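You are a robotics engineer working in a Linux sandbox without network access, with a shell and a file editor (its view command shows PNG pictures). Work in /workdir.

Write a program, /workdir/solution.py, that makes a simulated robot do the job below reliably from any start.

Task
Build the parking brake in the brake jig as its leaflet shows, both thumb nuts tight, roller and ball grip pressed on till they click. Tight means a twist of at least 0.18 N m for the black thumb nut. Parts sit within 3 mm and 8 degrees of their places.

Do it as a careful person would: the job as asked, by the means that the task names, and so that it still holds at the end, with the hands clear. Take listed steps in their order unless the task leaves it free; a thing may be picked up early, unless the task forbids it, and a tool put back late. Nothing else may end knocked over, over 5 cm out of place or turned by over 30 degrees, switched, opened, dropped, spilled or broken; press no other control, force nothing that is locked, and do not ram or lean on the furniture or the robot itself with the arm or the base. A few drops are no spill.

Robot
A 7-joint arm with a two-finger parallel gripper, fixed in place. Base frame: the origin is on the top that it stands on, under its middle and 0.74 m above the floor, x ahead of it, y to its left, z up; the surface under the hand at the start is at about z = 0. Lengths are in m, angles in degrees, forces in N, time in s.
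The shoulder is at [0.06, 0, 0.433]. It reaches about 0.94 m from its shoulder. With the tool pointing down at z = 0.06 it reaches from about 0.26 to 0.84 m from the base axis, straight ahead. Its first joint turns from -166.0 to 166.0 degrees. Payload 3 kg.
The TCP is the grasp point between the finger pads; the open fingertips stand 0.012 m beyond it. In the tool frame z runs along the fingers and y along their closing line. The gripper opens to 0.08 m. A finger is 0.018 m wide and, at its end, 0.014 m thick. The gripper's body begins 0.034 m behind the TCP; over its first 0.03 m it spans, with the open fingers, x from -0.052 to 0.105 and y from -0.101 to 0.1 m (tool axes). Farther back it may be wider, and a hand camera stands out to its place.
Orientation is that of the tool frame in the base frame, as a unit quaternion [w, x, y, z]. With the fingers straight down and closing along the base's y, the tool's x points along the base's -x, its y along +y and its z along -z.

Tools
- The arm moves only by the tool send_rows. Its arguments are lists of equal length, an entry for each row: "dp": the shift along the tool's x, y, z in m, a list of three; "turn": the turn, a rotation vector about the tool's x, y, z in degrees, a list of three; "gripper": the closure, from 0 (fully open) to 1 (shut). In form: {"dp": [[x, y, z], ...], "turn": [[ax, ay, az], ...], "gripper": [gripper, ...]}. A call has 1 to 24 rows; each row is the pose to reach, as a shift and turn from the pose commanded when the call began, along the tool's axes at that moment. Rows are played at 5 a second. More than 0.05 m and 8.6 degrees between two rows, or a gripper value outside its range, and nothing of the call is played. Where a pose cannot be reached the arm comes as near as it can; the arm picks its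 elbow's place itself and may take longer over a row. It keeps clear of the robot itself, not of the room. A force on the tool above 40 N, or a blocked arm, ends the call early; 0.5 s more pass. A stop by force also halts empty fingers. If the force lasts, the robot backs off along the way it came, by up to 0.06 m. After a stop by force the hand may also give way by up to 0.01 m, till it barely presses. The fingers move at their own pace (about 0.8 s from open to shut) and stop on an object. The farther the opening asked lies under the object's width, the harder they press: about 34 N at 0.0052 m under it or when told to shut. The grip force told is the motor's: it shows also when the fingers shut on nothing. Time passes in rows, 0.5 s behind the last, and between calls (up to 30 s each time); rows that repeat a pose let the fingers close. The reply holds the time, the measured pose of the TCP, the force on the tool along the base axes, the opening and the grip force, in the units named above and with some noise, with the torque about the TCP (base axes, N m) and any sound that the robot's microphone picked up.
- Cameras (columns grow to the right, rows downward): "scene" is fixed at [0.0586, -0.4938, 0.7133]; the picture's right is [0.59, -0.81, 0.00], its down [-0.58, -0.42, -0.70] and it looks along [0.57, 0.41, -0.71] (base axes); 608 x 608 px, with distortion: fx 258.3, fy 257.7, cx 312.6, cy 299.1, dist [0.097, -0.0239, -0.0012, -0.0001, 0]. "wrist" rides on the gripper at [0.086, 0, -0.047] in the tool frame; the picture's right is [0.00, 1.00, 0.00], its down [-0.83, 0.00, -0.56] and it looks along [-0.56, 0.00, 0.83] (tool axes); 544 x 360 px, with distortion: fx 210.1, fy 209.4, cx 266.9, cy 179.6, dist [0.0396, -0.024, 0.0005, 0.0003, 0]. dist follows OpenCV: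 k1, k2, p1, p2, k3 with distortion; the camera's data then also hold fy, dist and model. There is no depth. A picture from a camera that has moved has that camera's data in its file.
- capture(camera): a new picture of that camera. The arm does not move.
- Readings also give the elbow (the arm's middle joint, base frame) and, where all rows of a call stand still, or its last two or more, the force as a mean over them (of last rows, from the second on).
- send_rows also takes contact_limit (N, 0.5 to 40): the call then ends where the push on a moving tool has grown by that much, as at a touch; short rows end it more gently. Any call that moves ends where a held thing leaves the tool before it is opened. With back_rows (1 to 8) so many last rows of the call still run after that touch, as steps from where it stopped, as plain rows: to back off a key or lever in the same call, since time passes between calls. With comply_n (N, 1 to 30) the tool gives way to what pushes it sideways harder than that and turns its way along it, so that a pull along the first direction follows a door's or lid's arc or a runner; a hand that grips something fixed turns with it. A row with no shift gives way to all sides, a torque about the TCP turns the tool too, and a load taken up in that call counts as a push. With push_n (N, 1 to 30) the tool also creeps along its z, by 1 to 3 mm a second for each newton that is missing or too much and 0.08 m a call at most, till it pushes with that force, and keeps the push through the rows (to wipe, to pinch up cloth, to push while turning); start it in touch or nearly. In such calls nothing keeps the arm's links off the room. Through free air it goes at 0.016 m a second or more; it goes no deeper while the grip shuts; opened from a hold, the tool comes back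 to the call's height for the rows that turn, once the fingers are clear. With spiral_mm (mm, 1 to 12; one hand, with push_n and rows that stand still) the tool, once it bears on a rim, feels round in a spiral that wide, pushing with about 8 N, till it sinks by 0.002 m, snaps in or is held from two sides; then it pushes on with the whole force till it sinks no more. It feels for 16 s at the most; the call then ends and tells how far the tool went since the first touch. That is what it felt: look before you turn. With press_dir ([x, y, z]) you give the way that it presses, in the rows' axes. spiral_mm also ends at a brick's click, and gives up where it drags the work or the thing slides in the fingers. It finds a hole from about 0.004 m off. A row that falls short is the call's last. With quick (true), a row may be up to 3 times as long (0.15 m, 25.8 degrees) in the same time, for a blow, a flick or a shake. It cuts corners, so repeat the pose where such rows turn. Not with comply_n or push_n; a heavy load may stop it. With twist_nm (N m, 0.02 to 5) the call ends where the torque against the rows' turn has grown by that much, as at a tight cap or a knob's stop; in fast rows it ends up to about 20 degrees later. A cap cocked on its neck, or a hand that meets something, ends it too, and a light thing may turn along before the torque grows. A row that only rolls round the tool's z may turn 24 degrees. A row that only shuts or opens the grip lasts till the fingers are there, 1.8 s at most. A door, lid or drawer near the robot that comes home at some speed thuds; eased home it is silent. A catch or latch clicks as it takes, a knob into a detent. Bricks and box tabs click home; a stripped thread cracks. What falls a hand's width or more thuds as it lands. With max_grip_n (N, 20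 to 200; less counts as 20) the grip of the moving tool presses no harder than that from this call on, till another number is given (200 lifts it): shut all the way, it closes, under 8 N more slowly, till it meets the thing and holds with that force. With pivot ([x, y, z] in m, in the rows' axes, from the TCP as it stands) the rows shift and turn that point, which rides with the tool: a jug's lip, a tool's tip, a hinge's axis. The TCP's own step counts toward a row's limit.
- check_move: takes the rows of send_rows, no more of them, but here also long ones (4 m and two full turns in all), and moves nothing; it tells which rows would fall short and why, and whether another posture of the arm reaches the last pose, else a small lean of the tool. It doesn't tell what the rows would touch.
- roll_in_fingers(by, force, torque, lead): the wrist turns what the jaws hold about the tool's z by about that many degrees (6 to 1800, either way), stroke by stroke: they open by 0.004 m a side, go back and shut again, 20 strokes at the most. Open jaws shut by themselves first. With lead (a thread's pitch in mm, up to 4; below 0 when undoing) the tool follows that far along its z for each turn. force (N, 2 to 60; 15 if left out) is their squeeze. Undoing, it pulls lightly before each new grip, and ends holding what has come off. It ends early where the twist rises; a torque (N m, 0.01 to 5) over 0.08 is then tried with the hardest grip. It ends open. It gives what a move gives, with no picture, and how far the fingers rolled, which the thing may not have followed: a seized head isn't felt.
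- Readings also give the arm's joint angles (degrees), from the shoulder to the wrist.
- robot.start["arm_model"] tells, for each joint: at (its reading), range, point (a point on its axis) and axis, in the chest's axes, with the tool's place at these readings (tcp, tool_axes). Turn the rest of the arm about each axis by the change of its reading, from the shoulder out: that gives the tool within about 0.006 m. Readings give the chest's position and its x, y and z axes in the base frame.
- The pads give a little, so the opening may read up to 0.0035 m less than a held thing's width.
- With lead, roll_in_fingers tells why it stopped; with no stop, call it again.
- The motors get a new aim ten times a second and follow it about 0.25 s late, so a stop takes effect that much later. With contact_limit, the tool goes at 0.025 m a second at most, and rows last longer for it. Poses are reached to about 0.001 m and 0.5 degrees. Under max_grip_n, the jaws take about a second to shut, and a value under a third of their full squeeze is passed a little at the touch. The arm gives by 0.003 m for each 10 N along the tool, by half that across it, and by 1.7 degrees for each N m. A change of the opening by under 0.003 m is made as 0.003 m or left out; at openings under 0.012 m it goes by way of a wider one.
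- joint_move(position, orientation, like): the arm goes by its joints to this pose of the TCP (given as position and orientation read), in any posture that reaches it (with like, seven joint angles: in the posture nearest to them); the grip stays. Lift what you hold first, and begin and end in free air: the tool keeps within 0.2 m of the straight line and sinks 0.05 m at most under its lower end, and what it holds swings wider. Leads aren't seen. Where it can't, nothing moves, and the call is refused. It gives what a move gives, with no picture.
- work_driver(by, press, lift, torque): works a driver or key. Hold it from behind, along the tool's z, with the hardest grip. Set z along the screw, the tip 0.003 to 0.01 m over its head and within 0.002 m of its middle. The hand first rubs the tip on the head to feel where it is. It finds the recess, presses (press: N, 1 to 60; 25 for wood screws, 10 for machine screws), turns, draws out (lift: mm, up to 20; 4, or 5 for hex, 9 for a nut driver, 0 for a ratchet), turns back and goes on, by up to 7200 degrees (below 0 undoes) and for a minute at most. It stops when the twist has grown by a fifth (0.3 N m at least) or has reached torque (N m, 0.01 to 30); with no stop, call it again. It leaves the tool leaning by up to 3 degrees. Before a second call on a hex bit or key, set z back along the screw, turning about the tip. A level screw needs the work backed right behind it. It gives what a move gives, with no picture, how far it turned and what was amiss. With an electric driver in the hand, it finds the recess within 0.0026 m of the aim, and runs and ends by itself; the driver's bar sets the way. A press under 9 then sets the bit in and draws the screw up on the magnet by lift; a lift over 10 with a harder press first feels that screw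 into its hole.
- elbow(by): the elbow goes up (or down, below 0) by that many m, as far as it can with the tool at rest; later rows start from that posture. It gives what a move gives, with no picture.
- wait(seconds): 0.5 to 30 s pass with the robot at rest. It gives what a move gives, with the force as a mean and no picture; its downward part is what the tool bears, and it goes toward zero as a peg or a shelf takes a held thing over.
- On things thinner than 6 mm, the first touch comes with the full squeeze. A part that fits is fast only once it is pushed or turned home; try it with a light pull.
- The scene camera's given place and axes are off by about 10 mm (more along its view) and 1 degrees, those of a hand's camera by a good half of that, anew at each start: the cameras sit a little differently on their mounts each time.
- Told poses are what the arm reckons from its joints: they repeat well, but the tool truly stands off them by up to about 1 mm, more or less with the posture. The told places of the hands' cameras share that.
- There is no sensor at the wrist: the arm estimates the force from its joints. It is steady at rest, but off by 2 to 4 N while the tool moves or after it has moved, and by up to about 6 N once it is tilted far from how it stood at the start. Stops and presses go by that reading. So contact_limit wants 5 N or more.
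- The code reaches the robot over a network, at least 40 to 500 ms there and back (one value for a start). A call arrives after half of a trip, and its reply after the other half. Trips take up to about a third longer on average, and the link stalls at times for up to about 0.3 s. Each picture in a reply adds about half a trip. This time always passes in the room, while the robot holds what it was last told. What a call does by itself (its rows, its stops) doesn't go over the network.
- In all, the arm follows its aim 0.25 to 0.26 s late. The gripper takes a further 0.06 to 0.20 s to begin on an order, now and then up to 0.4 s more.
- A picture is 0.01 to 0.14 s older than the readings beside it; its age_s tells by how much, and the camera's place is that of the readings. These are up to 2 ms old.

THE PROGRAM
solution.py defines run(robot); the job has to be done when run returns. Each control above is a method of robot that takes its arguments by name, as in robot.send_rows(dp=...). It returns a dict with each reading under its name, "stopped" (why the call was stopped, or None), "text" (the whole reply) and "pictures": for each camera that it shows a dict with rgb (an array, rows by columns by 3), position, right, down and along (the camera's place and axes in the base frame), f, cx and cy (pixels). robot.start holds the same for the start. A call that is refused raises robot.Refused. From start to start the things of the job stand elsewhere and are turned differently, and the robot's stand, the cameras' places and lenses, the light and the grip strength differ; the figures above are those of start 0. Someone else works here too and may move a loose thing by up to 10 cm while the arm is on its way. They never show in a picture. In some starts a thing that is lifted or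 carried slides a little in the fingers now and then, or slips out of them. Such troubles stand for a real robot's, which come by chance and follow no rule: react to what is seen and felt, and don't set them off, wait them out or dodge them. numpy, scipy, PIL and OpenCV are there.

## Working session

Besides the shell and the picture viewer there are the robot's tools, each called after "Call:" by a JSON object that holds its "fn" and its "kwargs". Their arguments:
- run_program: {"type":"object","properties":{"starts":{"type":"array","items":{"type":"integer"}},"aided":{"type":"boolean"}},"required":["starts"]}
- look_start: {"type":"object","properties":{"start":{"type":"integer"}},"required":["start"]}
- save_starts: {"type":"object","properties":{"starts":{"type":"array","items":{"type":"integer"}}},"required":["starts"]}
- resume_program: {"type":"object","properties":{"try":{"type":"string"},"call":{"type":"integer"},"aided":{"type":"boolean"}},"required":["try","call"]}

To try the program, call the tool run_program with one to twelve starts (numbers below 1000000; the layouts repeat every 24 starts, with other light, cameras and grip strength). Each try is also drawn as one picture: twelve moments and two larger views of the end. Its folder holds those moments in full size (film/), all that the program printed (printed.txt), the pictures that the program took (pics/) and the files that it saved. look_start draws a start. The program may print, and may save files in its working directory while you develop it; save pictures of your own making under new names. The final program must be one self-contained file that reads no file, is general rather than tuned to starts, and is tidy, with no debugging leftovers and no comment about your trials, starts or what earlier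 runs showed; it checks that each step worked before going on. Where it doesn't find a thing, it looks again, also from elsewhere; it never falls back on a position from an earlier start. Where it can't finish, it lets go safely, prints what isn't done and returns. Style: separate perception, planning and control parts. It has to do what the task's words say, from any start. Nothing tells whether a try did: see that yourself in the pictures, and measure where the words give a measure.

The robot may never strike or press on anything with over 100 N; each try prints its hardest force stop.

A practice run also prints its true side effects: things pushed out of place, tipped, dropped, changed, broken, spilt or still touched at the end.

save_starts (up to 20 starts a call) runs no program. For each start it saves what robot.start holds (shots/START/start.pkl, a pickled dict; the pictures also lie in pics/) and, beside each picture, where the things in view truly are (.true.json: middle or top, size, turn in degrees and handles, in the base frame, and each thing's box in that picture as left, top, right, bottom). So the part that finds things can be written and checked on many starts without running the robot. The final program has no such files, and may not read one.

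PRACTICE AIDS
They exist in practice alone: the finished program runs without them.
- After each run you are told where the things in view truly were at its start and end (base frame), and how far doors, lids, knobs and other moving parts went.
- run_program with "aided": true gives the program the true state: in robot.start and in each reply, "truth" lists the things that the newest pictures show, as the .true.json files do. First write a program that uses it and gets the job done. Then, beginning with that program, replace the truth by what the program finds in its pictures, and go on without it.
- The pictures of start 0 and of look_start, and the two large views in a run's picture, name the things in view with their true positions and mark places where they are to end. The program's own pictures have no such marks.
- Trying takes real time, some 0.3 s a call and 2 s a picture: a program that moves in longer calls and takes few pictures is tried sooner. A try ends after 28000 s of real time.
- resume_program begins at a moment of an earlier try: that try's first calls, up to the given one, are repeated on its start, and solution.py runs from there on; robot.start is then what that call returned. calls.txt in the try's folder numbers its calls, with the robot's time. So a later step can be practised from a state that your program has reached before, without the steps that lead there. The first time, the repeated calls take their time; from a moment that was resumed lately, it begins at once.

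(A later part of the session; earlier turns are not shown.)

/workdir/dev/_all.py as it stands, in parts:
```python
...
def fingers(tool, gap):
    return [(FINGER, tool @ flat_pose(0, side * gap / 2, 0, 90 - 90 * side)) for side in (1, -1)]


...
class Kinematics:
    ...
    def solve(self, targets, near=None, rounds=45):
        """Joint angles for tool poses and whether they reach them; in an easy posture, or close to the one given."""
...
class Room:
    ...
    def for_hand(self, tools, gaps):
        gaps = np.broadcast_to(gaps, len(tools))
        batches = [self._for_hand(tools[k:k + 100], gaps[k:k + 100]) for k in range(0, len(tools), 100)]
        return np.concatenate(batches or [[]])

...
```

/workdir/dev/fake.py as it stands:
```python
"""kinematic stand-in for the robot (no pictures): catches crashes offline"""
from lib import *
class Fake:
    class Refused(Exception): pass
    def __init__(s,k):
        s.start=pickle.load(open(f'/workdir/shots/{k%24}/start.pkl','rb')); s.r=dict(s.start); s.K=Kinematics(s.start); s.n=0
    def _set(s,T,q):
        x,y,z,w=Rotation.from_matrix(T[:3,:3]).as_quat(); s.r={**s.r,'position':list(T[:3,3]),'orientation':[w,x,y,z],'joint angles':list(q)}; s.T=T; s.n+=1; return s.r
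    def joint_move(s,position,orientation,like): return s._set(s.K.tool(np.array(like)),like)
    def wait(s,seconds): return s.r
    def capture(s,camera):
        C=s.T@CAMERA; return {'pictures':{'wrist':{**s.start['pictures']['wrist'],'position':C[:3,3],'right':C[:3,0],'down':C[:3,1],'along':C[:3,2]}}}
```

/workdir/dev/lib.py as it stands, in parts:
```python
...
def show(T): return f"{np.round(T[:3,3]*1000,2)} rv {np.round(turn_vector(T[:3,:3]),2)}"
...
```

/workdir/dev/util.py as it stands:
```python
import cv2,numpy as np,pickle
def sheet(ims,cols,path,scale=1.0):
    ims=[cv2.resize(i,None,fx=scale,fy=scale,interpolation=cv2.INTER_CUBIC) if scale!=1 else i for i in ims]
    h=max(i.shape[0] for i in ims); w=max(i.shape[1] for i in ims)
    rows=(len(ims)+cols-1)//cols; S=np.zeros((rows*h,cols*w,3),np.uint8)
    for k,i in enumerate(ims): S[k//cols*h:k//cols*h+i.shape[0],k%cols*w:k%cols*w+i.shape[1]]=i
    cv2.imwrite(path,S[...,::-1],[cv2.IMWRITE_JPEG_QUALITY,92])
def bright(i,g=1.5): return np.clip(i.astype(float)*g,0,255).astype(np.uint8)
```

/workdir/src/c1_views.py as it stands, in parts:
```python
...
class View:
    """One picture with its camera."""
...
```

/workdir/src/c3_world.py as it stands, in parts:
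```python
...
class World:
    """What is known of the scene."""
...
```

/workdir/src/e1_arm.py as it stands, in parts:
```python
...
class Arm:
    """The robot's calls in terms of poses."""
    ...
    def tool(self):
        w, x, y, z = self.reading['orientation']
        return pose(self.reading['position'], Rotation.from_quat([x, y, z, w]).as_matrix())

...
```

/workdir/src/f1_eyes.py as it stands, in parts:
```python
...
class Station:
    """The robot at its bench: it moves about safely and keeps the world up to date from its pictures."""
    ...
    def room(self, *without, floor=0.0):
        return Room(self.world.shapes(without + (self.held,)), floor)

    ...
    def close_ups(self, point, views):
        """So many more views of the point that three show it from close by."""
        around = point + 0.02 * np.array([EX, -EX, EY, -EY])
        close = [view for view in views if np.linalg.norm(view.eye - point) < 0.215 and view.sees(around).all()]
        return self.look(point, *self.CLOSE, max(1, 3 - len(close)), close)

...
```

Call:
{"fn": "run_program", "kwargs": {"starts": [12,5], "aided": true}}

```text
start 12: the program ran to its end; ended at 220 s after 93 calls; force stops 1, the hardest at 40 N; side effects: none; picture: runs/014_start12/film.png
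truly, at the start (base frame, m): studded brake mount middle [0.243, 0.443, 0.025], turned 3.0 degrees; flanged bronze bush middle [0.309, 0.325, 0.007], turned -176.0 degrees; white nylon collar middle [0.558, 0.202, 0.024], turned -4.0 degrees; flanged bronze bush middle [0.318, 0.444, 0.007], turned 19.0 degrees; white nylon collar middle [0.562, 0.257, 0.024], turned -4.0 degrees; long blue brake lever middle [0.05, 0.312, 0.021], turned -51.0 degrees; silver shoe arm middle [0.44, 0.229, 0.037], turned -90.0 degrees; orange toggle link middle [0.658, 0.193, 0.022], turned -4.0 degrees; grey brake cover middle [0.662, 0.263, 0.021], turned -4.0 degrees; black thumb nut middle [0.768, 0.221, 0.008], turned 71.0 degrees; black thumb nut middle [0.347, 0.401, 0.008], turned 70.0 degrees; red ball grip middle [0.581, 0.477, 0.015], turned -157.0 degrees; fluted shoe roller middle [0.41, 0.122, 0.011], turned 17.0 degrees
truly, at the end (base frame, m): studded brake mount middle [0.243, 0.443, 0.025], turned 3.0 degrees; flanged bronze bush middle [0.309, 0.325, 0.007], turned -176.0 degrees; white nylon collar middle [0.558, 0.202, 0.024], turned -4.0 degrees; flanged bronze bush middle [0.318, 0.444, 0.007], turned 19.0 degrees; white nylon collar middle [0.562, 0.257, 0.024], turned -4.0 degrees; long blue brake lever middle [0.05, 0.312, 0.021], turned -51.0 degrees; silver shoe arm middle [0.44, 0.229, 0.037], turned -90.0 degrees; orange toggle link middle [0.658, 0.193, 0.022], turned -4.0 degrees; grey brake cover middle [0.662, 0.263, 0.021], turned -4.0 degrees; black thumb nut middle [0.768, 0.221, 0.008], turned 71.0 degrees; black thumb nut middle [0.347, 0.401, 0.008], turned 70.0 degrees; red ball grip middle [0.581, 0.477, 0.015], turned -157.0 degrees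; fluted shoe roller middle [0.41, 0.122, 0.011], turned 17.0 degrees; first brake kitting board middle [0.149, 0.252, 0.012], turned -15.0 degrees; brake leaflet middle [0.415, 0.626, 0.133], turned -2.0 degrees
#0 t0 cpu4 take_stock 
    saw link score 0.60 [238. -91.  22.] err[ 0.64  0.13 -0.41] tilt 0/0
    saw cover score 0.61 [242. -20.  23.] err[1.15 1.36 1.27] tilt 5/0
    saw collar score 0.60 [137. -83.  24.] err[-0.45 -0.   -0.11] tilt 0/0
    saw collar score 0.60 [141. -28.  24.] err[-0.58  0.09  0.06] tilt 0/0
    saw lever score 0.46 [-370.   26.   21.] err[0.85 1.09 0.63] tilt 15/14
    saw ball grip score 0.79 [160. 193.  16.] err[1.12 0.75 0.77] tilt 80/82
    #93 joint_move {} p[122.9 382.9 136.6] F[ 1.2  0.1 -0.8] M[-0.09  0.03  0.07] gap80.0 stops so far: 1, the hardest at 40 N / stopped: the force on the tool passed its limit at 40 N (the readings are from after the stop); the commanded pose is now the measured one
Traceback (most recent call last):
  File "solution.py", line 1976, in run
    job.station.take_stock()
    ~~~~~~~~~~~~~~~~~~~~~~^^
  File "solution.py", line 1941, in w
    try: r=f(*a,**k)
           ~^^^^^^^^
  File "solution.py", line 1600, in take_stock
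    self.find(part, views, world.jig.pose, *self.BENCH)
    ~~~~~~~~~^^^^^^^^^^^^^^^^^^^^^^^^^^^^^^^^^^^^^^^^^^
  File "solution.py", line 1624, in find
    views += self.close_ups(centre, views)
             ~~~~~~~~~~~~~~^^^^^^^^^^^^^^^
  File "solution.py", line 1612, in close_ups
    return self.look(point, *self.CLOSE, max(1, 3 - len(close)), close)
           ~~~~~~~~~^^^^^^^^^^^^^^^^^^^^^^^^^^^^^^^^^^^^^^^^^^^^^^^^^^^
  File "solution.py", line 1562, in look
    if self.go(joints[best], room):
       ~~~~~~~^^^^^^^^^^^^^^^^^^^^
  File "solution.py", line 1532, in go
    self.arm.swing(self.pilot.kinematics.tool(posture), posture)
    ~~~~~~~~~~~~~~^^^^^^^^^^^^^^^^^^^^^^^^^^^^^^^^^^^^^^^^^^^^^^
  File "solution.py", line 1498, in swing
    raise Trouble('the arm was stopped on its way')
<run_path>.Trouble: the arm was stopped on its way

cpu 81

start 5: the program ran to its end; ended at 867 s after 404 calls; force stops 0; side effects: none; picture: runs/014_start5/film.png
truly, at the start (base frame, m): studded brake mount middle [0.269, 0.283, 0.033], turned 146.0 degrees; flanged bronze bush middle [0.202, -0.127, 0.021], turned 3.0 degrees; flanged bronze bush middle [0.3, 0.084, 0.017], turned 69.0 degrees; long blue brake lever middle [0.415, 0.012, 0.012], turned -162.0 degrees; silver shoe arm middle [0.259, -0.095, 0.037], turned 65.0 degrees; orange toggle link middle [0.111, -0.372, 0.022], turned -108.0 degrees; grey brake cover middle [0.178, -0.393, 0.021], turned -108.0 degrees; black thumb nut middle [0.393, -0.466, 0.008], turned -35.0 degrees; black thumb nut middle [0.441, -0.331, 0.008], turned -80.0 degrees; red ball grip middle [0.237, -0.357, 0.025], turned 137.0 degrees; fluted shoe roller middle [0.421, -0.093, 0.011], turned -115.0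 degrees; first brake kitting board middle [0.324, 0.146, 0.012], turned -112.0 degrees; brake leaflet middle [0.64, -0.126, 0.133], turned -84.0 degrees
truly, at the end (base frame, m): studded brake mount middle [0.308, -0.14, 0.039], turned -90.0 degrees; flanged bronze bush middle [0.053, -0.5, 0.007], turned -37.0 degrees; flanged bronze bush middle [0.3, 0.084, 0.017], turned 69.0 degrees; long blue brake lever middle [0.415, 0.012, 0.012], turned -162.0 degrees; silver shoe arm middle [-0.044, -0.432, 0.023], turned 30.0 degrees; orange toggle link middle [0.111, -0.372, 0.022], turned -108.0 degrees; grey brake cover middle [0.178, -0.393, 0.021], turned -108.0 degrees; black thumb nut middle [0.393, -0.466, 0.008], turned -35.0 degrees; black thumb nut middle [0.441, -0.331, 0.008], turned -80.0 degrees; red ball grip middle [0.237, -0.357, 0.025], turned 137.0 degrees; fluted shoe roller middle [0.421, -0.093, 0.011], turned -115.0 degrees; second brake kitting board middle [0.206, -0.371, 0.012], turned -108.0 degrees; studded fork leg middle [0.226, -0.642, 0.05], turned -90.0 degrees; black crush tube middle [0.215, -0.747, 0.023], turned -90.0 degrees; wide caster kitting board middle [0.295, -0.685, 0.012], turned -90.0 degrees; yellow urethane wheel middle [0.285, -0.747, 0.025], turned -90.0 degrees
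 t659 cpu136 take bush bush
    saw bush score 0.41 [ 380. -230.    6.] err[ 0.24 -0.65 -0.92] tilt 0/0
    grip lean 0 ways 1 w 12.1 cost 0.5 q[-90.  37.  -0. 132.   1.  12.  30.]
    #323 in hand share 0.32 moved [ 0.09  0.11 -0.74] rv[-0.   0.2 -0. ] gap 11.4
  #323 t703 cpu140 put_on bush
  #323 t703 cpu140 put_aside 
    #326 in hand share 0.33 moved [ 0.38  0.01 -0.24] rv[-0.   0.4 -0. ] gap 11.4
    #328 send_rows {'contact_limit': 7} p[  55.4 -501.9   15.5] F[ 0.9 -1.2  0.7] M[0.26 0.06 0.16] gap11.4 joints allow a turn about the tool's z of: [140.0, -290.0] / stopped in row 10: the force on the tool changed by as much as was asked; the commanded pose now lies on the row's line, as far along as the tool got
#330 t717 cpu140 build_in bush
  #330 t717 cpu140 take bush bush
    saw bush score 0.43 [ 378. -229.    6.] err[-0.32  0.08 -1.01] tilt 0/0
    grip lean 0 ways 1 w 12.1 cost 0.6 q[-91.  37.   1. 132.  -2.  11. -93.]
    #349 in hand share 0.40 moved [-1.64 -0.58 -0.51] rv[ 0.  -0.1 -0. ] gap 11.3
  #349 t753 cpu144 put_on bush
  #349 t753 cpu145 put_aside 
    #352 in hand share 0.42 moved [-0.14  0.18  0.  ] rv[ 0.  -0.2 -0. ] gap 11.3
#357 t767 cpu145 build_in bush
  #357 t767 cpu145 take bush bush
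    saw bush score 0.35 [ 380. -233.    6.] err[ 0.23 -0.25 -0.91] tilt 0/0
    grip lean 0 ways 1 w 12.1 cost 0.5 q[-92.  37.   1. 132.  -2.  12. -85.]
    #377 in hand share 0.40 moved [-1.86 -0.19 -0.24] rv[ 0.  -0.1  0. ] gap 11.4
  #377 t809 cpu149 put_on bush
  #377 t809 cpu149 put_aside 
    #380 in hand share 0.46 moved [-0.48  0.1   0.12] rv[ 0.  -0.2 -0. ] gap 11.4
    #382 send_rows {'contact_limit': 7} p[  53.8 -500.9   15.3] F[1.1 1.6 1.1] M[-0.07  0.11  0.22] gap11.4 joints allow a turn about the tool's z of: [230.0, -200.0] / stopped in row 10: the force on the tool changed by as much as was asked; the commanded pose now lies on the row's line, as far along as the tool got
#384 t824 cpu149 build_in bush
  #384 t824 cpu149 take bush bush
    saw bush score 0.41 [ 378. -232.    6.] err[ 0.04  0.04 -0.93] tilt 0/0
    grip lean 0 ways 1 w 12.1 cost 0.5 q[-90.  37.  -0. 132.   1.  11.  35.]
Trying again: the grip on the bush missed.
#403 t864 cpu153 recover 
Traceback (most recent call last):
  File "solution.py", line 1979, in run
    job.persist(job.build_in,seat)
    ~~~~~~~~~~~^^^^^^^^^^^^^^^^^^^
  File "solution.py", line 1838, in persist
    raise Trouble('too many tries failed')
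<run_path>.Trouble: too many tries failed

cpu 153
```

```bash
cd /workdir; tail -8 runs/014_start12/calls.txt; ls runs/014_start12/film; grep -v "^truly" runs/014_start5/printed.txt | head -90 | cut -c1-260
```

```text
86 180.6 s joint_move
87 181.7 s wait
88 181.8 s capture
89 185.9 s joint_move
90 189.7 s joint_move
91 190.8 s wait
92 190.9 s capture
93 219.7 s joint_move
00_0s.png
01_11s.png
02_24s.png
03_45s.png
04_56s.png
05_68s.png
06_82s.png
07_101s.png
08_115s.png
09_165s.png
10_186s.png
11_220s.png
#0 t0 cpu4 take_stock 
    saw link score 0.58 [ 250. -174.   21.] err[ 0.51  0.39 -0.35] tilt 0/0
    saw cover score 0.55 [ 273. -107.   23.] err[ 0.42 -0.68  1.88] tilt 3/0
    saw collar score 0.54 [ 155. -141.   24.] err[-0.3   0.3   0.38] tilt 0/0
    saw collar score 0.59 [173. -89.  24.] err[ 0.12 -0.4   0.57] tilt 0/0
    saw lever score 0.56 [-133.  132.   13.] err[0.74 0.13 1.71] tilt 0/0
    saw ball grip score 0.64 [236. -47.  27.] err[ 0.96 -0.22  1.51] tilt 81/82
    saw bush score 0.65 [-204.   16.   17.] err[-0.18 -1.02  0.53] tilt 0/0
    saw bush score 0.48 [  6. -84.  21.] err[-1.18 -0.05  0.54] tilt 0/0
    saw mount score 0.50 [-404.  -14.   32.] err[0.27 0.29 0.65] tilt 16/16
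    saw roller score 0.76 [-27. 137.  12.] err[ 0.81 -0.34  1.29] tilt 89/89
    saw thumb nut score 0.61 [346. 107.   8.] err[-0.16 -0.43 -1.08] tilt 0/0
    saw thumb nut score 0.62 [210. 156.   9.] err[-0.36  0.37  0.44] tilt 0/0
    saw shoe arm score 0.53 [-26. -26.  37.] err[-0.31  0.04  0.95] tilt 0/0
#153 t373 cpu118 build_in mount
  #153 t373 cpu118 take bush
    saw bush score 0.67 [  6. -83.  21.] err[-0.12  0.08  1.01] tilt 0/0
    grip lean 20 ways 3 w 12.1 cost 7.1 q[-49.  16.  12. 171.   3.  14.   9.]
    #174 in hand share 0.47 moved [ 0.15 -0.49 -0.84] rv[-1.2 -5.6 -0.5] gap 11.0
  #174 t416 cpu123 put_aside 
    #178 in hand share 0.38 moved [ 0.16 -0.03 -0.1 ] rv[0.  0.2 0. ] gap 11.0
    #180 send_rows {'contact_limit': 7} p[  57.6 -505.9   19.6] F[0.4 0.  2.9] M[-0.01 -0.16  0.19] gap11.0 joints allow a turn about the tool's z of: [170.0, -220.0] / stopped in row 10: the force on the tool changed by as much as was asked; the commanded pos
  #182 t434 cpu123 build_in mount
  #182 t434 cpu123 take shoe arm
    saw shoe arm score 0.52 [-26. -26.  37.] err[-0.72 -0.45  0.96] tilt 0/0
    grip lean 10 ways 3 w 9.7 cost 8.8 q[-24.  12.   7. 170.  -0.   7.   8.]
    #206 in hand share 0.38 moved [ 0.69  0.92 -1.31] rv[-0.1 -0.1  0. ] gap 9.4
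  #206 t482 cpu126 put_aside 
    #209 in hand share 0.51 moved [ 0.43  0.2  -0.32] rv[-0.1 -0.4 -0.1] gap 9.4
    #211 send_rows {'contact_limit': 7} p[ -11.2 -413.3   37.3] F[ 0.7  1.1 -0.4] M[-0.28  0.1   0.13] gap9.4 joints allow a turn about the tool's z of: [200.0, -220.0] / stopped in row 9: the force on the tool changed by as much as was asked; the commanded po
  #213 t498 cpu127 build_in mount
  #213 t498 cpu127 take mount mount
    saw mount score 0.50 [-404.  -14.   32.] err[ 0.53 -0.17  0.64] tilt 15/16
    grip lean 15 ways 2 w 36.3 cost 0.6 q[ 54.  21.   1. 151.  -1.  23. -90.]
    #238 in hand share 0.53 moved [ 0.11  0.46 -1.25] rv[-0.   0.2  0.1] gap 35.9
  #238 t548 cpu129 put_on mount
  #238 t548 cpu130 put_aside 
    #244 in hand share 0.48 moved [ 0.07  0.07 -0.15] rv[-0.1  0.2 -0.1] gap 35.9
    #246 send_rows {'contact_limit': 7} p[ 75.8 391.5  28.3] F[0.7 1.4 0.3] M[0.06 0.17 0.12] gap35.9 joints allow a turn about the tool's z of: [240.0, -210.0] / stopped in row 9: the force on the tool changed by as much as was asked; the commanded pose now l
#248 t569 cpu130 build_in mount
  #248 t569 cpu130 take mount mount
    saw mount score 0.60 [-519. -190.   23.] err[ 0.04 -0.53  0.41] tilt 0/0
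    grip lean 0 ways 1 w 36.3 cost 0.5 q[ 87.  28.  -0. 152.  -1.  -0. -62.]
    #271 in hand share 0.47 moved [-0.76  0.31 -1.1 ] rv[ 0.5  0.1 -0.1] gap 35.8
  #271 t611 cpu134 put_on mount
    #277 in hand share 0.34 moved [ 0.09 -0.04 -0.26] rv[-0.5  0.9  0.3] gap 35.8
      seat moved [0.23 0.79 1.67] part-seat [ 0.31 -0.29 28.67] rv[0.7 0.7 0.1]
    #280 in hand share 0.37 moved [-0.07 -0.    0.01] rv[-0.   0.   0.1] gap 35.8
      seat moved [0.5  0.84 2.14] part-seat [ 0.44 -0.03 11.69] rv[ 0.2  0.  -0.1]
    #283 in hand share 0.36 moved [-0.01 -0.04  0.01] rv[-0.1  0.   0. ] gap 35.8
      seat moved [0.77 0.83 1.87] part-seat [-0.54 -0.37 12.44] rv[-0.1 -0.  -0. ]
    #286 in hand share 0.36 moved [-0.    0.01 -0.01] rv[ 0.  -0.1 -0. ] gap 35.8
      seat moved [0.51 0.75 1.79] part-seat [-0.11  0.23 12.42] rv[ 0.1 -0.1 -0.1]
    #289 in hand share 0.38 moved [0.01 0.01 0.01] rv[ 0.   0.  -0.1] gap 35.8
      seat moved [0.51 0.73 1.96] part-seat [-0.13  0.24 12.24] rv[-0.1 -0.2 -0.1]
    #291 send_rows {'contact_limit': 7} p[ 321.6 -151.4   43.1] F[0.2 0.1 1.3] M[ 0.11 -0.06  0.22] gap35.8 joints allow a turn about the tool's z of: [130.0, -340.0] / stopped in row 10: the force on the tool changed by as much as was asked; the commanded pos
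    slide_on True off [-0.28  0.03  1.4 ] F[0.2 0.1 1.3]
    built mount [-0.28  0.17 -0.  ] rv[-0. -0.  0.] err[-0.55 -0.54  0.26] tilt 0/0
#302 t659 cpu136 build_in bush
  #302 t659 cpu136 take bush bush
    saw bush score 0.41 [ 380. -230.    6.] err[ 0.24 -0.65 -0.92] tilt 0/0
    grip lean 0 ways 1 w 12.1 cost 0.5 q[-90.  37.  -0. 132.   1.  12.  30.]
    #323 in hand share 0.32 moved [ 0.09  0.11 -0.74] rv[-0.   0.2 -0. ] gap 11.4
  #323 t703 cpu140 put_on bush
  #323 t703 cpu140 put_aside 
    #326 in hand share 0.33 moved [ 0.38  0.01 -0.24] rv[-0.   0.4 -0. ] gap 11.4
    #328 send_rows {'contact_limit': 7} p[  55.4 -501.9   15.5] F[ 0.9 -1.2  0.7] M[0.26 0.06 0.16] gap11.4 joints allow a turn about the tool's z of: [140.0, -290.0] / stopped in row 10: the force on the tool changed by as much as was asked; the commanded pos
#330 t717 cpu140 build_in bush
  #330 t717 cpu140 take bush bush
    saw bush score 0.43 [ 378. -229.    6.] err[-0.32  0.08 -1.01] tilt 0/0
    grip lean 0 ways 1 w 12.1 cost 0.6 q[-91.  37.   1. 132.  -2.  11. -93.]
    #349 in hand share 0.40 moved [-1.64 -0.58 -0.51] rv[ 0.  -0.1 -0. ] gap 11.3
  #349 t753 cpu144 put_on bush
  #349 t753 cpu145 put_aside 
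    #352 in hand share 0.42 moved [-0.14  0.18  0.  ] rv[ 0.  -0.2 -0. ] gap 11.3
#357 t767 cpu145 build_in bush
  #357 t767 cpu145 take bush bush
    saw bush score 0.35 [ 380. -233.    6.] err[ 0.23 -0.25 -0.91] tilt 0/0
    grip lean 0 ways 1 w 12.1 cost 0.5 q[-92.  37.   1. 132.  -2.  12. -85.]
    #377 in hand share 0.40 moved [-1.86 -0.19 -0.24] rv[ 0.  -0.1  0. ] gap 11.4
  #377 t809 cpu149 put_on bush
  #377 t809 cpu149 put_aside 
    #380 in hand share 0.46 moved [-0.48  0.1   0.12] rv[ 0.  -0.2 -0. ] gap 11.4
    #382 send_rows {'contact_limit': 7} p[  53.8 -500.9   15.3] F[1.1 1.6 1.1] M[-0.07  0.11  0.22] gap11.4 joints allow a turn about the tool's z of: [230.0, -200.0] / stopped in row 10: the force on the tool changed by as much as was asked; the commanded pos
#384 t824 cpu149 build_in bush
  #384 t824 cpu149 take bush bush
    saw bush score 0.41 [ 378. -232.    6.] err[ 0.04  0.04 -0.93] tilt 0/0
    grip lean 0 ways 1 w 12.1 cost 0.5 q[-90.  37.  -0. 132.   1.  11.  35.]
Trying again: the grip on the bush missed.
#403 t864 cpu153 recover 
```

View /workdir/runs/014_start12/film.png

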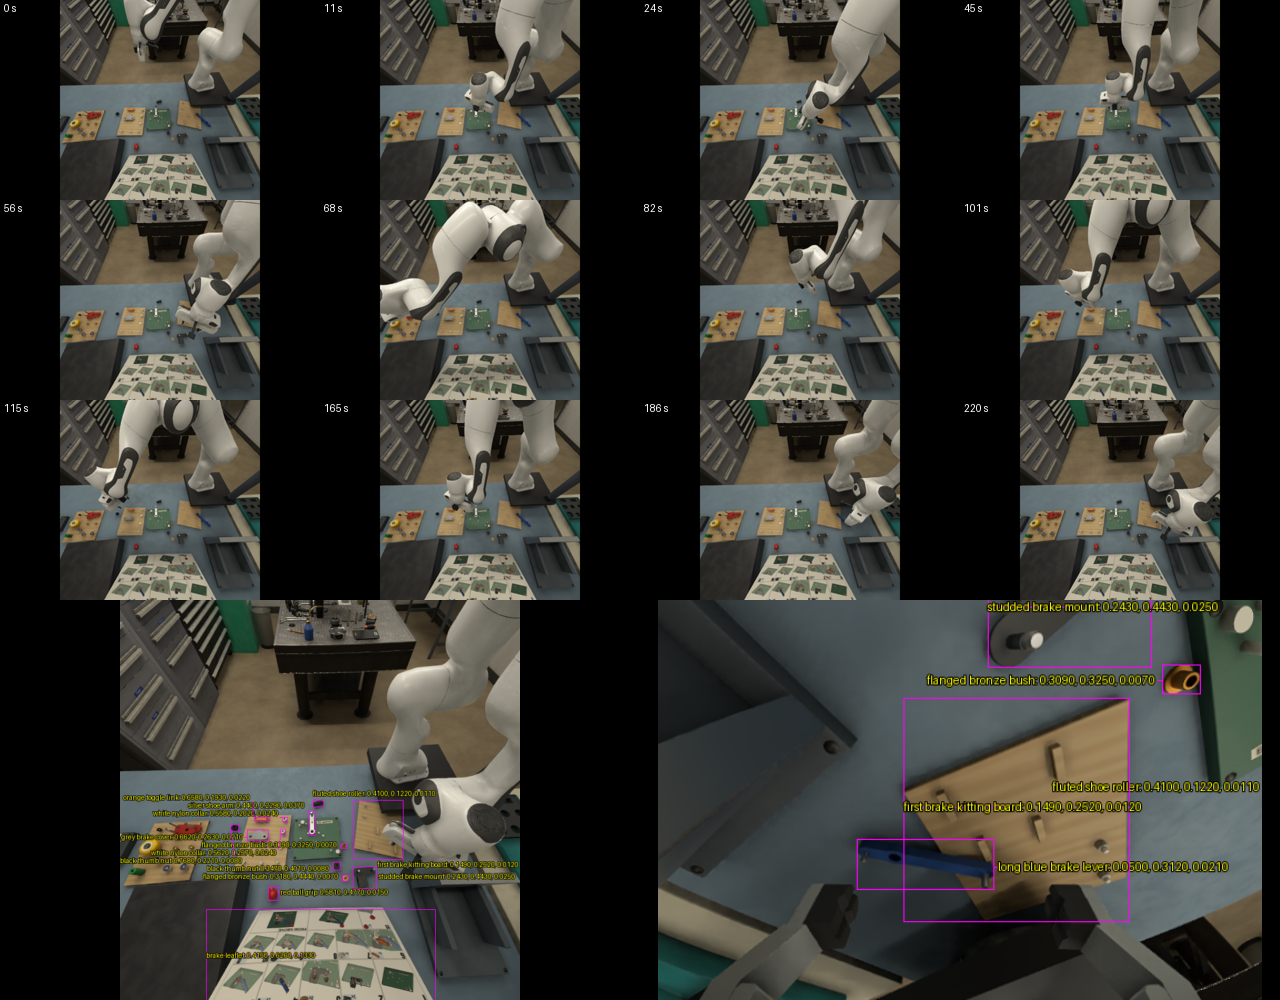

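```bash
cd /workdir/dev && cat >> lib.py <<'E'
import json
def load_try(d):
    d=glob.glob(f'/workdir/runs/{d}*')[0]; G=pickle.load(open(d+'/log.pkl','rb')); G['dir']=d; return G
def view_of(G,m):
    if isinstance(m,int): m=next(x for x in G['views'] if x['n']==m)
    f=f"{G['dir']}/pics/{m['n']-G.get('n0',0):03d}_wrist"; p=json.load(open(f+'.json')); p['rgb']=cv2.imread(f+'.png')[...,::-1].copy()
    v=View(p,m['state']['bench'],m['state']['mounting'] if m['n']>30 else G['views'][-1]['state']['mounting']); v.hand=fingers(v.tool,m['gap']); v.meta=m; return v
def world_from(st):
    w=World()
    for t,(p,b) in zip([w.jig,w.leaflet]+w.boards+w.parts,st['poses']): t.pose,t.built=p,b
    return w
E
cat > t21.py <<'E'
from lib import *
from fake import Fake
G=load_try('014_start12'); vs=[view_of(G,m) for m in G['views']]; m=G['views'][-1]
F=Fake(12); S=Station(F); S.world=world_from(m['state']); S.bench=m['state']['bench']
q=S.pilot.kinematics.solve(m['tool'])[0][0]; S.arm.reading=F._set(m['tool'],q); print(q,show(m['tool']),m['tags'])
K=S.pilot.kinematics
for c in ((0.309,0.325,.007),(0.318,0.444,.007)):
    S.arm.reading=F._set(m['tool'],q); log=[]; sw=Arm.swing
    S.arm.swing=lambda T,j: (log.append((S.arm.joints,j)),sw(S.arm,T,j))
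    S.close_ups(np.array(c),vs); a,b=log[0]; print(c,a,b); J=np.linspace(a,b,11); T=K.tool(J); room=S.room()
    for j,t,r in zip(J,T,room.for_hand(T,.08)): print('  ',t[:3,3]*1000,round(r*1000))
E
OMP_NUM_THREADS=1 python3 t21.py; cat o1.txt o2.txt | wc -l
```

```text
24Traceback (most recent call last):
  File "/workdir/dev/t21.py", line 3, in <module>
    G=load_try('014_start12'); vs=[view_of(G,m) for m in G['views']]; m=G['views'][-1]
                                   ~~~~~~~^^^^^
  File "/workdir/dev/lib.py", line 93, in view_of
    f=f"{G['dir']}/pics/{m['n']-G.get('n0',0):03d}_wrist"; p=json.load(open(f+'.json')); p['rgb']=cv2.imread(f+'.png')[...,::-1].copy()
                                                                       ~~~~^^^^^^^^^^^
FileNotFoundError: [Errno 2] No such file or directory: '/workdir/runs/014_start12/pics/003_wrist.json'
```

View /workdir/runs/014_start12/film/11_220s.png

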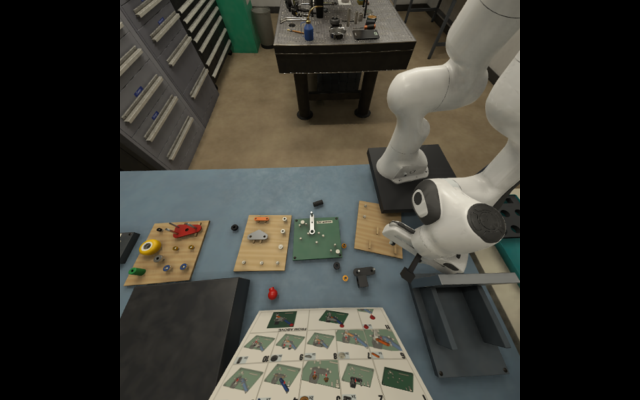

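```bash
cd /workdir/dev; ls ../runs/014_start12/pics | tr '\n' ' ' | cut -c1-300; echo; cat ../runs/014_start12/pics/$(ls ../runs/014_start12/pics | grep json | tail -1) | cut -c1-400; echo; cat o1.txt o2.txt | cut -c1-420
```

```text
000_scene.json 000_scene.png 000_wrist.json 000_wrist.png 004_wrist.json 004_wrist.png 008_wrist.json 008_wrist.png 012_wrist.json 012_wrist.png 017_wrist.json 017_wrist.png 022_wrist.json 022_wrist.png 026_wrist.json 026_wrist.png 031_wrist.json 031_wrist.png 035_wrist.json 035_wrist.png 039_wrist.

{"position": [0.0505, 0.4036, 0.1775], "right": [1.0, 0.0005, -0.0031], "down": [0.0022, -0.8008, 0.599], "along": [-0.0022, -0.599, -0.8008], "f": 210.1, "cx": 266.9, "cy": 179.6, "fy": 209.4, "dist": [0.0396, -0.024, 0.0005, 0.0003, 0], "model": "radial", "age_s": 0.028}

24(0): bush(0>P0 t0) roll(50>P40 t0) thum(0>P0 t0) | moun[0>0 c0.6] bush[0>0 c0.2] bush[0>0 c0.3] leve[5>0 c0.4] shoe(0>P0 t0) shoe arm:NOPARK link(30>P20 t10) link(0>P0 t0) link(0>P0 t0) link(0>P0 t0) coll(30>P28 t2) coll[0>0 c0.3] coll[10w3>10s4 c1.3] cove(34>P25 t5) cove[0>0 c1.1] thum[0>0 c0.2] thum[0>0 c0.5] roll(0>P0 t0) roll(0>P0 t0) roll(0>P0 t0) roll(0>P0 t0) ball(11>P0 t70) ball(24>P50 t0) ball[0>0 c0.1] t8
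25(1): roll(15>P0 t90) | moun[0>0 c0.7] bush[0>0 c0.2] bush[0>0 c0.3] leve[5>0 c0.4] shoe[11>0 c0.8] link(40w2>P25 t15) link[0>0 c1.4] coll[20w3>20 c2.9] coll[10w3>10 c1.3] cove(40>P25 t15) cove[0>0 c1.0] thum[0>0 c0.5] thum[0>0 c0.3] roll(30w3>P60 t0) roll(10>P10 t0) roll(10>P10 t0) roll(10>P10 t0) ball(17>P20 t70) ball(30>P40 t0) ball[0>0 c0.2] t59
26(2): leve(0>P0 t0) bush(0>P0 t0) bush(0>P0 t0) thum(0>P0 t0) | moun(28>P33 t0) moun[10>10 c1.3] bush[0>0 c0.3] bush[0>0 c1.2] leve[0>0 c0.5] shoe[24w2>10 c3.7] link[0>0 c1.4] coll[0>0 c0.3] coll[0>0 c1.3] cove[4>0 c1.1] thum[0>0 c0.3] thumb nut:NOGRIP roll(21>P62 t8) roll[0>0 c0.3] ball(50>P40 t0) ball[0>0 c0.2] t59
27(3): ball(52>P28 t2) bush(0>P0 t0) bush(0>P0 t0) | moun[0>0 c0.6] bush[0>0 c0.2] bush[0>0 c0.2] leve[10>0 c0.4] shoe(42>P40 t0) shoe[0>0 c0.7] link[0>0 c1.4] coll[0>0 c0.2] coll[0>0 c1.2] cove[4>0 c1.0] thum[0>0 c0.2] thum(10>P10 t0) thum[0>0 c0.1] roll(24>P62 t8) roll[0>0 c0.2] ball[0>0 c0.1] t63
28(4): thum(0>P0 t0) shoe(10>P0 t0) | moun[9>0 c0.8] bush[0>0 c0.3] bush[0>0 c0.2] leve[0>0 c3.3] shoe[0>0 c0.9] link(40w2>P25 t15) link[0>0 c1.4] coll[20w3>20 c3.0] coll[10w3>10 c1.2] cover:NOGRIP thum(10w3>P10 t0) thum[0>0 c0.2] thum[0>0 c0.2] roller:NOGRIP ball grip:NOGRIP t62
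29(5): bush(20w2>P20 t0) shoe(10w3>P10 t0) | moun[15w2>0 c0.7] bush(0>P0 t0) bush(0>P0 t0) bush(0>P0 t0) bush(0>P0 t0) bush[0w3>0 c1.4] lever:NOPARK shoe arm:NOPARK link:NOPARK collar:NOPARK coll[0>0 c2.3] cove(6>P0 t0) cove(0>P0 t0) cove(0>P0 t0) cove(0>P0 t0) thum(30>P30 t0) thum(0>P0 t0) thum(0>P0 t0) thum(0>P0 t0) thum(20>P20 t0) thum[0>0 c0.5] roll(48>P40 t0) roll(10>P10 t0) roll(10>P10 t0) roll(10>P10 t0) ball(
30(6): bush(0>P0 t0) roll(10>P20 t80) | moun[10w3>10 c2.4] bush[0>0 c0.8] bush[0>0 c0.5] leve(15>P28 t2) leve[0>0 c0.5] shoe[0>0 c0.6] link[0>0 c1.4] coll[0>0 c0.2] coll[10>10 c2.0] cove[0>0 c0.9] thum(10>P10 t0) thum[0>0 c0.1] thum[0>0 c0.1] roll(40>P40 t0) roll[0>0 c0.3] ball(31>P50 t0) ball[0>0 c0.1] t87
31(7): roll(49>P40 t0) shoe(0>P0 t0) | moun[0>0 c0.6] bush[10>10 c1.3] bush[0>0 c0.3] leve[0>0 c0.3] shoe[0w3>0 c1.0] link(30w2>P20 t10) link[0w3>0 c1.5] coll(30w2>P28 t2) coll[0>0 c0.3] coll[10w3>10 c1.4] cove[16w3>20 c3.5] thum(26>P20 t50) thum(11>P50 t0) thum[0w3>0 c0.2] thum[0>0 c0.2] roll(0>P0 t0) roll(0>P0 t0) roll(0>P0 t0) roll(0>P0 t0) ball(0>P0 t80) ball(50>P28 t2) ball[0>0 c0.1] t76
32(8): roll(29>P60 t0) thum(10>P10 t0) shoe(8>P10 t0) | moun[0>0 c0.6] bush[20>20 c3.7] bush[0>0 c0.6] leve[20>20 c3.1] shoe[0>0 c0.8] link[0>0 c1.4] coll[0>0 c0.2] coll[0>0 c0.6] cove[9>0 c1.1] thum[0>0 c0.1] thum[0>0 c0.1] roll[0>0 c0.2] ball(14>P35 t95) ball(5>P25 t75) ball(15>P0 t70) ball(20>P50 t0) t54
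33(9): bush(0>P0 t0) thum(0>P0 t0) shoe(0>P0 t0) | moun[0>0 c0.6] bush[0>0 c0.2] bush[0w3>0 c0.7] leve[5>0 c0.3] shoe[0>0 c0.8] link(40>P25 t15) link[0>0 c1.4] coll(40>P25 t15) coll[0>0 c0.3] coll[20w3>20 c4.5] cove(50>P40 t10) cove[0>0 c1.1] thum[0>0 c0.1] thum[0>0 c0.2] roll(15>P0 t90) roll(0>P0 t90) roll(0>P0 t90) roll(0>P0 t90) ball(6>P20 t70) ball(40>P28 t2) ball[0>0 c0.2] t46
34(10): bush(0>P0 t0) thum(0>P0 t0) shoe(17>P20 t0) | moun[10w2>0 c1.0] bush[0>0 c0.2] bush[5>0 c0.4] leve[0>0 c0.4] shoe arm:NOPARK link(40w2>P25 t15) link(0>P0 t0) link(0>P0 t0) link(0>P0 t0) coll(30w2>P28 t2) coll[0>0 c0.3] coll(20w2>P0 t20) coll[0>0 c0.5] cove(33>P25 t5) cove[0>0 c1.2] thum(10>P10 t0) thum[0>0 c0.2] thum[0>0 c0.3] roll(39>P42 t8) roll(0>P0 t0) roll(0>P0 t0) roll(0>P0 t0) ball grip:NOGRIP t82
35(11): bush(10>P10 t0) bush(0>P0 t0) roll(19>P62 t8) shoe(13>P0 t0) | moun[0>0 c0.6] bush[0>0 c0.3] bush[0>0 c0.3] leve[10>10 c1.2] shoe[0>0 c0.8] link[0>0 c1.4] coll[0>0 c0.3] collar:NOPARK cove[4>0 c1.0] thum[0>0 c0.3] thum(20>P20 t0) thum[0>0 c0.2] roll[0>0 c0.3] ball grip:NOGRIP t63
36(12): shoe(0>P0 t0) | moun[10>10 c1.2] bush[0>0 c0.6] bush[0>0 c0.3] leve[8>15s2 c12.0] shoe[0>0 c0.7] link[0>0 c1.4] coll[0>0 c0.3] coll[0>0 c0.6] cove[4>0 c1.0] thum[0>0 c0.3] thum[0>0 c0.2] roll(30>P60 t0) roll[0>0 c0.2] ball(19>P0 t70) ball(24>P50 t0) ball[0>0 c0.1] t58
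37(13): ball(18>P25 t85) bush(0>P0 t0) thum(0>P0 t0) | moun[20w3>20 c4.6] bush(30w2>P30 t0) bush[0>0 c0.2] bush[0>0 c0.4] leve[5>0 c0.3] shoe[0>0 c0.7] link[0>0 c1.4] coll[0>0 c0.2] collar:NOPARK cove[5>0 c1.0] thum[0>0 c0.1] thum[0>0 c0.2] roll(0>P0 t90) roll(20>P62 t8) roll[0>0 c0.2] ball(29>P60 t0) ball[0>0 c0.1] t53
38(14): thum(0>P0 t0) | moun[0>0 c0.6] bush[0>0 c0.3] bush:NOGRIP leve[0>0 c0.3] shoe[0w3>0 c2.5] link[0>0 c1.4] coll[0>0 c0.3] coll[0>0 c1.3] cove[0>0 c1.0] thum[0>0 c0.2] thum[0>0 c0.2] roll(18>P20 t90) roll(50>P40 t0) roll[0>0 c0.3] ball(11>P0 t70) ball(40>P28 t2) ball[0>0 c0.2] t48
39(15): ball(18>P20 t70) bush(0>P0 t0) roll(1>P0 t90) thum(0>P0 t0) | moun[0>0 c0.5] bush[0>0 c0.2] bush[34>0 c0.9] leve[0>0 c0.3] shoe(0>P0 t0) shoe[0w3>0 c0.8] link:NOGRIP coll(50w2>P25 t25) coll[8w3>20 c2.7] coll[20w3>20 c3.0] cover:NOGRIP thum[0>0 c0.1] thum[0>0 c0.2] roll(0>P0 t90) roll(20>P62 t8) roll(0w3>P0 t0) roll(0w3>P0 t0) ball(32w3>P40 t0) ball[0>0 c0.1] t69
40(16): ball(32>P50 t0) bush(0>P0 t0) | moun[0>0 c0.7] bush[0>0 c0.3] bush(0>P0 t0) bush(0>P0 t0) bush(0>P0 t0) bush(0>P0 t0) leve[1>0 c0.5] shoe(6>P0 t10) shoe arm:NOPARK link(30w3>P20 t10) link[10>10 c1.9] coll(40>P25 t15) coll[10w3>10 c1.0] coll[20w3>20 c3.1] cove(33w2>P20 t14) cove[10>10 c1.8] thum[0w3>0 c0.6] thum(10>P10 t0) thum(0>P0 t0) thum(0>P0 t0) thum(0>P0 t0) roller:NOGRIP ball[0>0 c0.2] t69
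41(17): thum(0>P0 t0) thum(0>P0 t0) shoe(18>P0 t0) | moun[0>0 c0.6] bush[0>0 c0.2] bush[0>0 c0.2] leve[19>10 c2.2] shoe[0>0 c0.8] link(30>P0 t30) link(0>P20 t10) link[0>0 c1.5] coll[20w3>20 c3.0] coll[10w3>10 c1.6] cove(34>P25 t5) cove[0>0 c1.0] thum[0>0 c0.1] thum[0>0 c0.2] roll(0>P0 t90) roll(20>P62 t8) roll(10>P10 t0) roll(10>P10 t0) ball(43>P40 t0) ball[0>0 c0.1] t113
42(18): leve(9>P0 t0) bush(0>P0 t0) thum(0>P0 t0) | moun[0>0 c0.5] bush[0>0 c0.2] bush[0>0 c0.2] leve[0>0 c0.5] shoe[5>0 c1.2] link[0>0 c1.4] coll[0>0 c0.3] coll[0>0 c0.8] cove[4>0 c1.7] thum[0>0 c0.2] thum[0>0 c0.2] roll(11>P20 t80) roll(24>P60 t0) roll[0>0 c0.2] ball(31>P50 t0) ball[0>0 c0.1] t102
43(19): thum(0>P0 t0) | moun[0>0 c0.6] bush[10w3>10 c1.0] bush[0>0 c0.3] leve[23>15s2 c12.5] shoe[5>0 c0.6] link[0>0 c1.3] coll[0>0 c0.2] coll[0>0 c1.2] cove[5>0 c1.0] thum[0>0 c0.1] thum[0>0 c0.1] roll(51>P40 t0) roll[0>0 c0.2] ball grip:NOGRIP t66
44(20): shoe(0>P0 t0) | moun(30w2>P30 t0) moun[0>0 c0.7] bush[0>0 c0.2] bush[0>0 c0.3] leve[2>0 c0.9] shoe arm:NOPARK link(30w2>P20 t10) link(0>P0 t0) link(0>P0 t0) link(0>P0 t0) coll(30w2>P25 t5) coll[0>0 c0.3] coll[10w3>10 c1.2] cove(34>P25 t5) cove[0>0 c1.1] thumb nut:NOGRIP thum[0>0 c0.7] roll(3>P0 t90) roll(50>P40 t0) roll(0>P0 t0) roll(0>P0 t0) ball(15>P0 t80) ball(50>P28 t2) ball[0>0 c0.1] t71
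45(21): bush(12>P10 t0) | moun[0>0 c0.6] bush[0>0 c0.3] bush[0>0 c0.3] leve[7>0 c0.4] shoe[15>15 c10.3] link[0>0 c1.4] coll[0>0 c0.3] collar:NOGRIP cove[5>0 c1.1] thum[0>0 c0.2] thum[0>0 c0.2] roll(2>P0 t90) roll(30>P60 t0) roll[0>0 c0.3] ball(14>P20 t70) ball(40>P28 t2) ball[0>0 c0.2] t86
46(22): bush(0>P0 t0) bush(0>P0 t0) thum(0>P0 t0) | moun[0>0 c1.7] bush[0>0 c0.2] bush[0>0 c0.5] leve[0>0 c0.3] shoe[0>0 c0.7] link[0>0 c1.4] coll[0>0 c0.3] coll[10>10 c2.0] cove[7>0 c1.1] thum[0>0 c0.2] thum[0>0 c0.2] roll(1>P0 t90) roll(50>P40 t0) roll[0>0 c0.2] ball(2>P25 t75) ball(25>P50 t0) ball[0>0 c0.1] t69
47(23): ball(51>P28 t2) roll(1>P0 t90) shoe(10>P0 t0) | mount:NOGRIP bush[0>0 c0.5] bush(23>P50 t0) bush[0>0 c0.3] leve[0>0 c0.3] shoe[0>0 c0.8] link[0>0 c1.4] coll[0>0 c0.2] collar:NOPARK cove[5>0 c1.0] thum[0>0 c0.2] thum[0>0 c0.1] roll(0>P0 t90) roll(0>P0 t90) roll(0>P0 t90) roll(0>P0 t90) ball[0>0 c0.1] t65
```

```bash
cd /workdir/dev && python3 - <<'E'
s=open('lib.py').read()
s=s.replace("""f=f"{G['dir']}/pics/{m['n']-G.get('n0',0):03d}_wrist";""","""f=sorted(glob.glob(G['dir']+'/pics/*_wrist.png'),key=lambda f:int(f.split('/')[-1].split('_')[0]))[[x['n'] for x in G['views']].index(m['n'])-len(G['views'])][:-4];""")
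open('lib.py','w').write(s)
E
OMP_NUM_THREADS=1 python3 t21.py
```

```text
[  88.85   11.46    1.99  166.91   -2.67    4.23 -176.51] [ 50.1 315.5 133.8] rv [126.05 126.05  -3.03] ['take_stock ']
(0.309, 0.325, 0.007) [  88.85   11.46    1.99  166.91   -2.67    4.23 -176.51] [  82.86    8.36   -5.56  156.17  -19.86   21.11 -114.13]
   [ 50.1 315.5 133.8] 20
   [ 56.67 321.99 136.49] 12
   [ 63.88 328.25 139.39] 6
   [ 71.72 334.25 142.51] 1
   [ 80.19 339.97 145.84] 10
   [ 89.27 345.38 149.4 ] 19
   [ 98.96 350.48 153.19] 18
   [109.24 355.23 157.2 ] 8
   [120.11 359.61 161.46] -2
   [131.54 363.59 165.96] -9
   [143.52 367.17 170.73] -11
(0.318, 0.444, 0.007) [  88.85   11.46    1.99  166.91   -2.67    4.23 -176.51] [  77.63   13.92   -1.47  151.04   -3.77   13.33 -159.82]
   [ 50.1 315.5 133.8] 20
   [ 58.65 327.38 136.05] 8
   [ 67.83 338.95 138.52] -3
   [ 77.6 350.2 141.2] -8
   [ 87.97 361.09 144.09] -7
   [ 98.92 371.59 147.2 ] 6
   [110.42 381.68 150.52] 17
   [122.46 391.34 154.05] 4
   [135.01 400.53 157.79] -7
   [148.07 409.23 161.73] -16
   [161.6  417.42 165.88] -17
```

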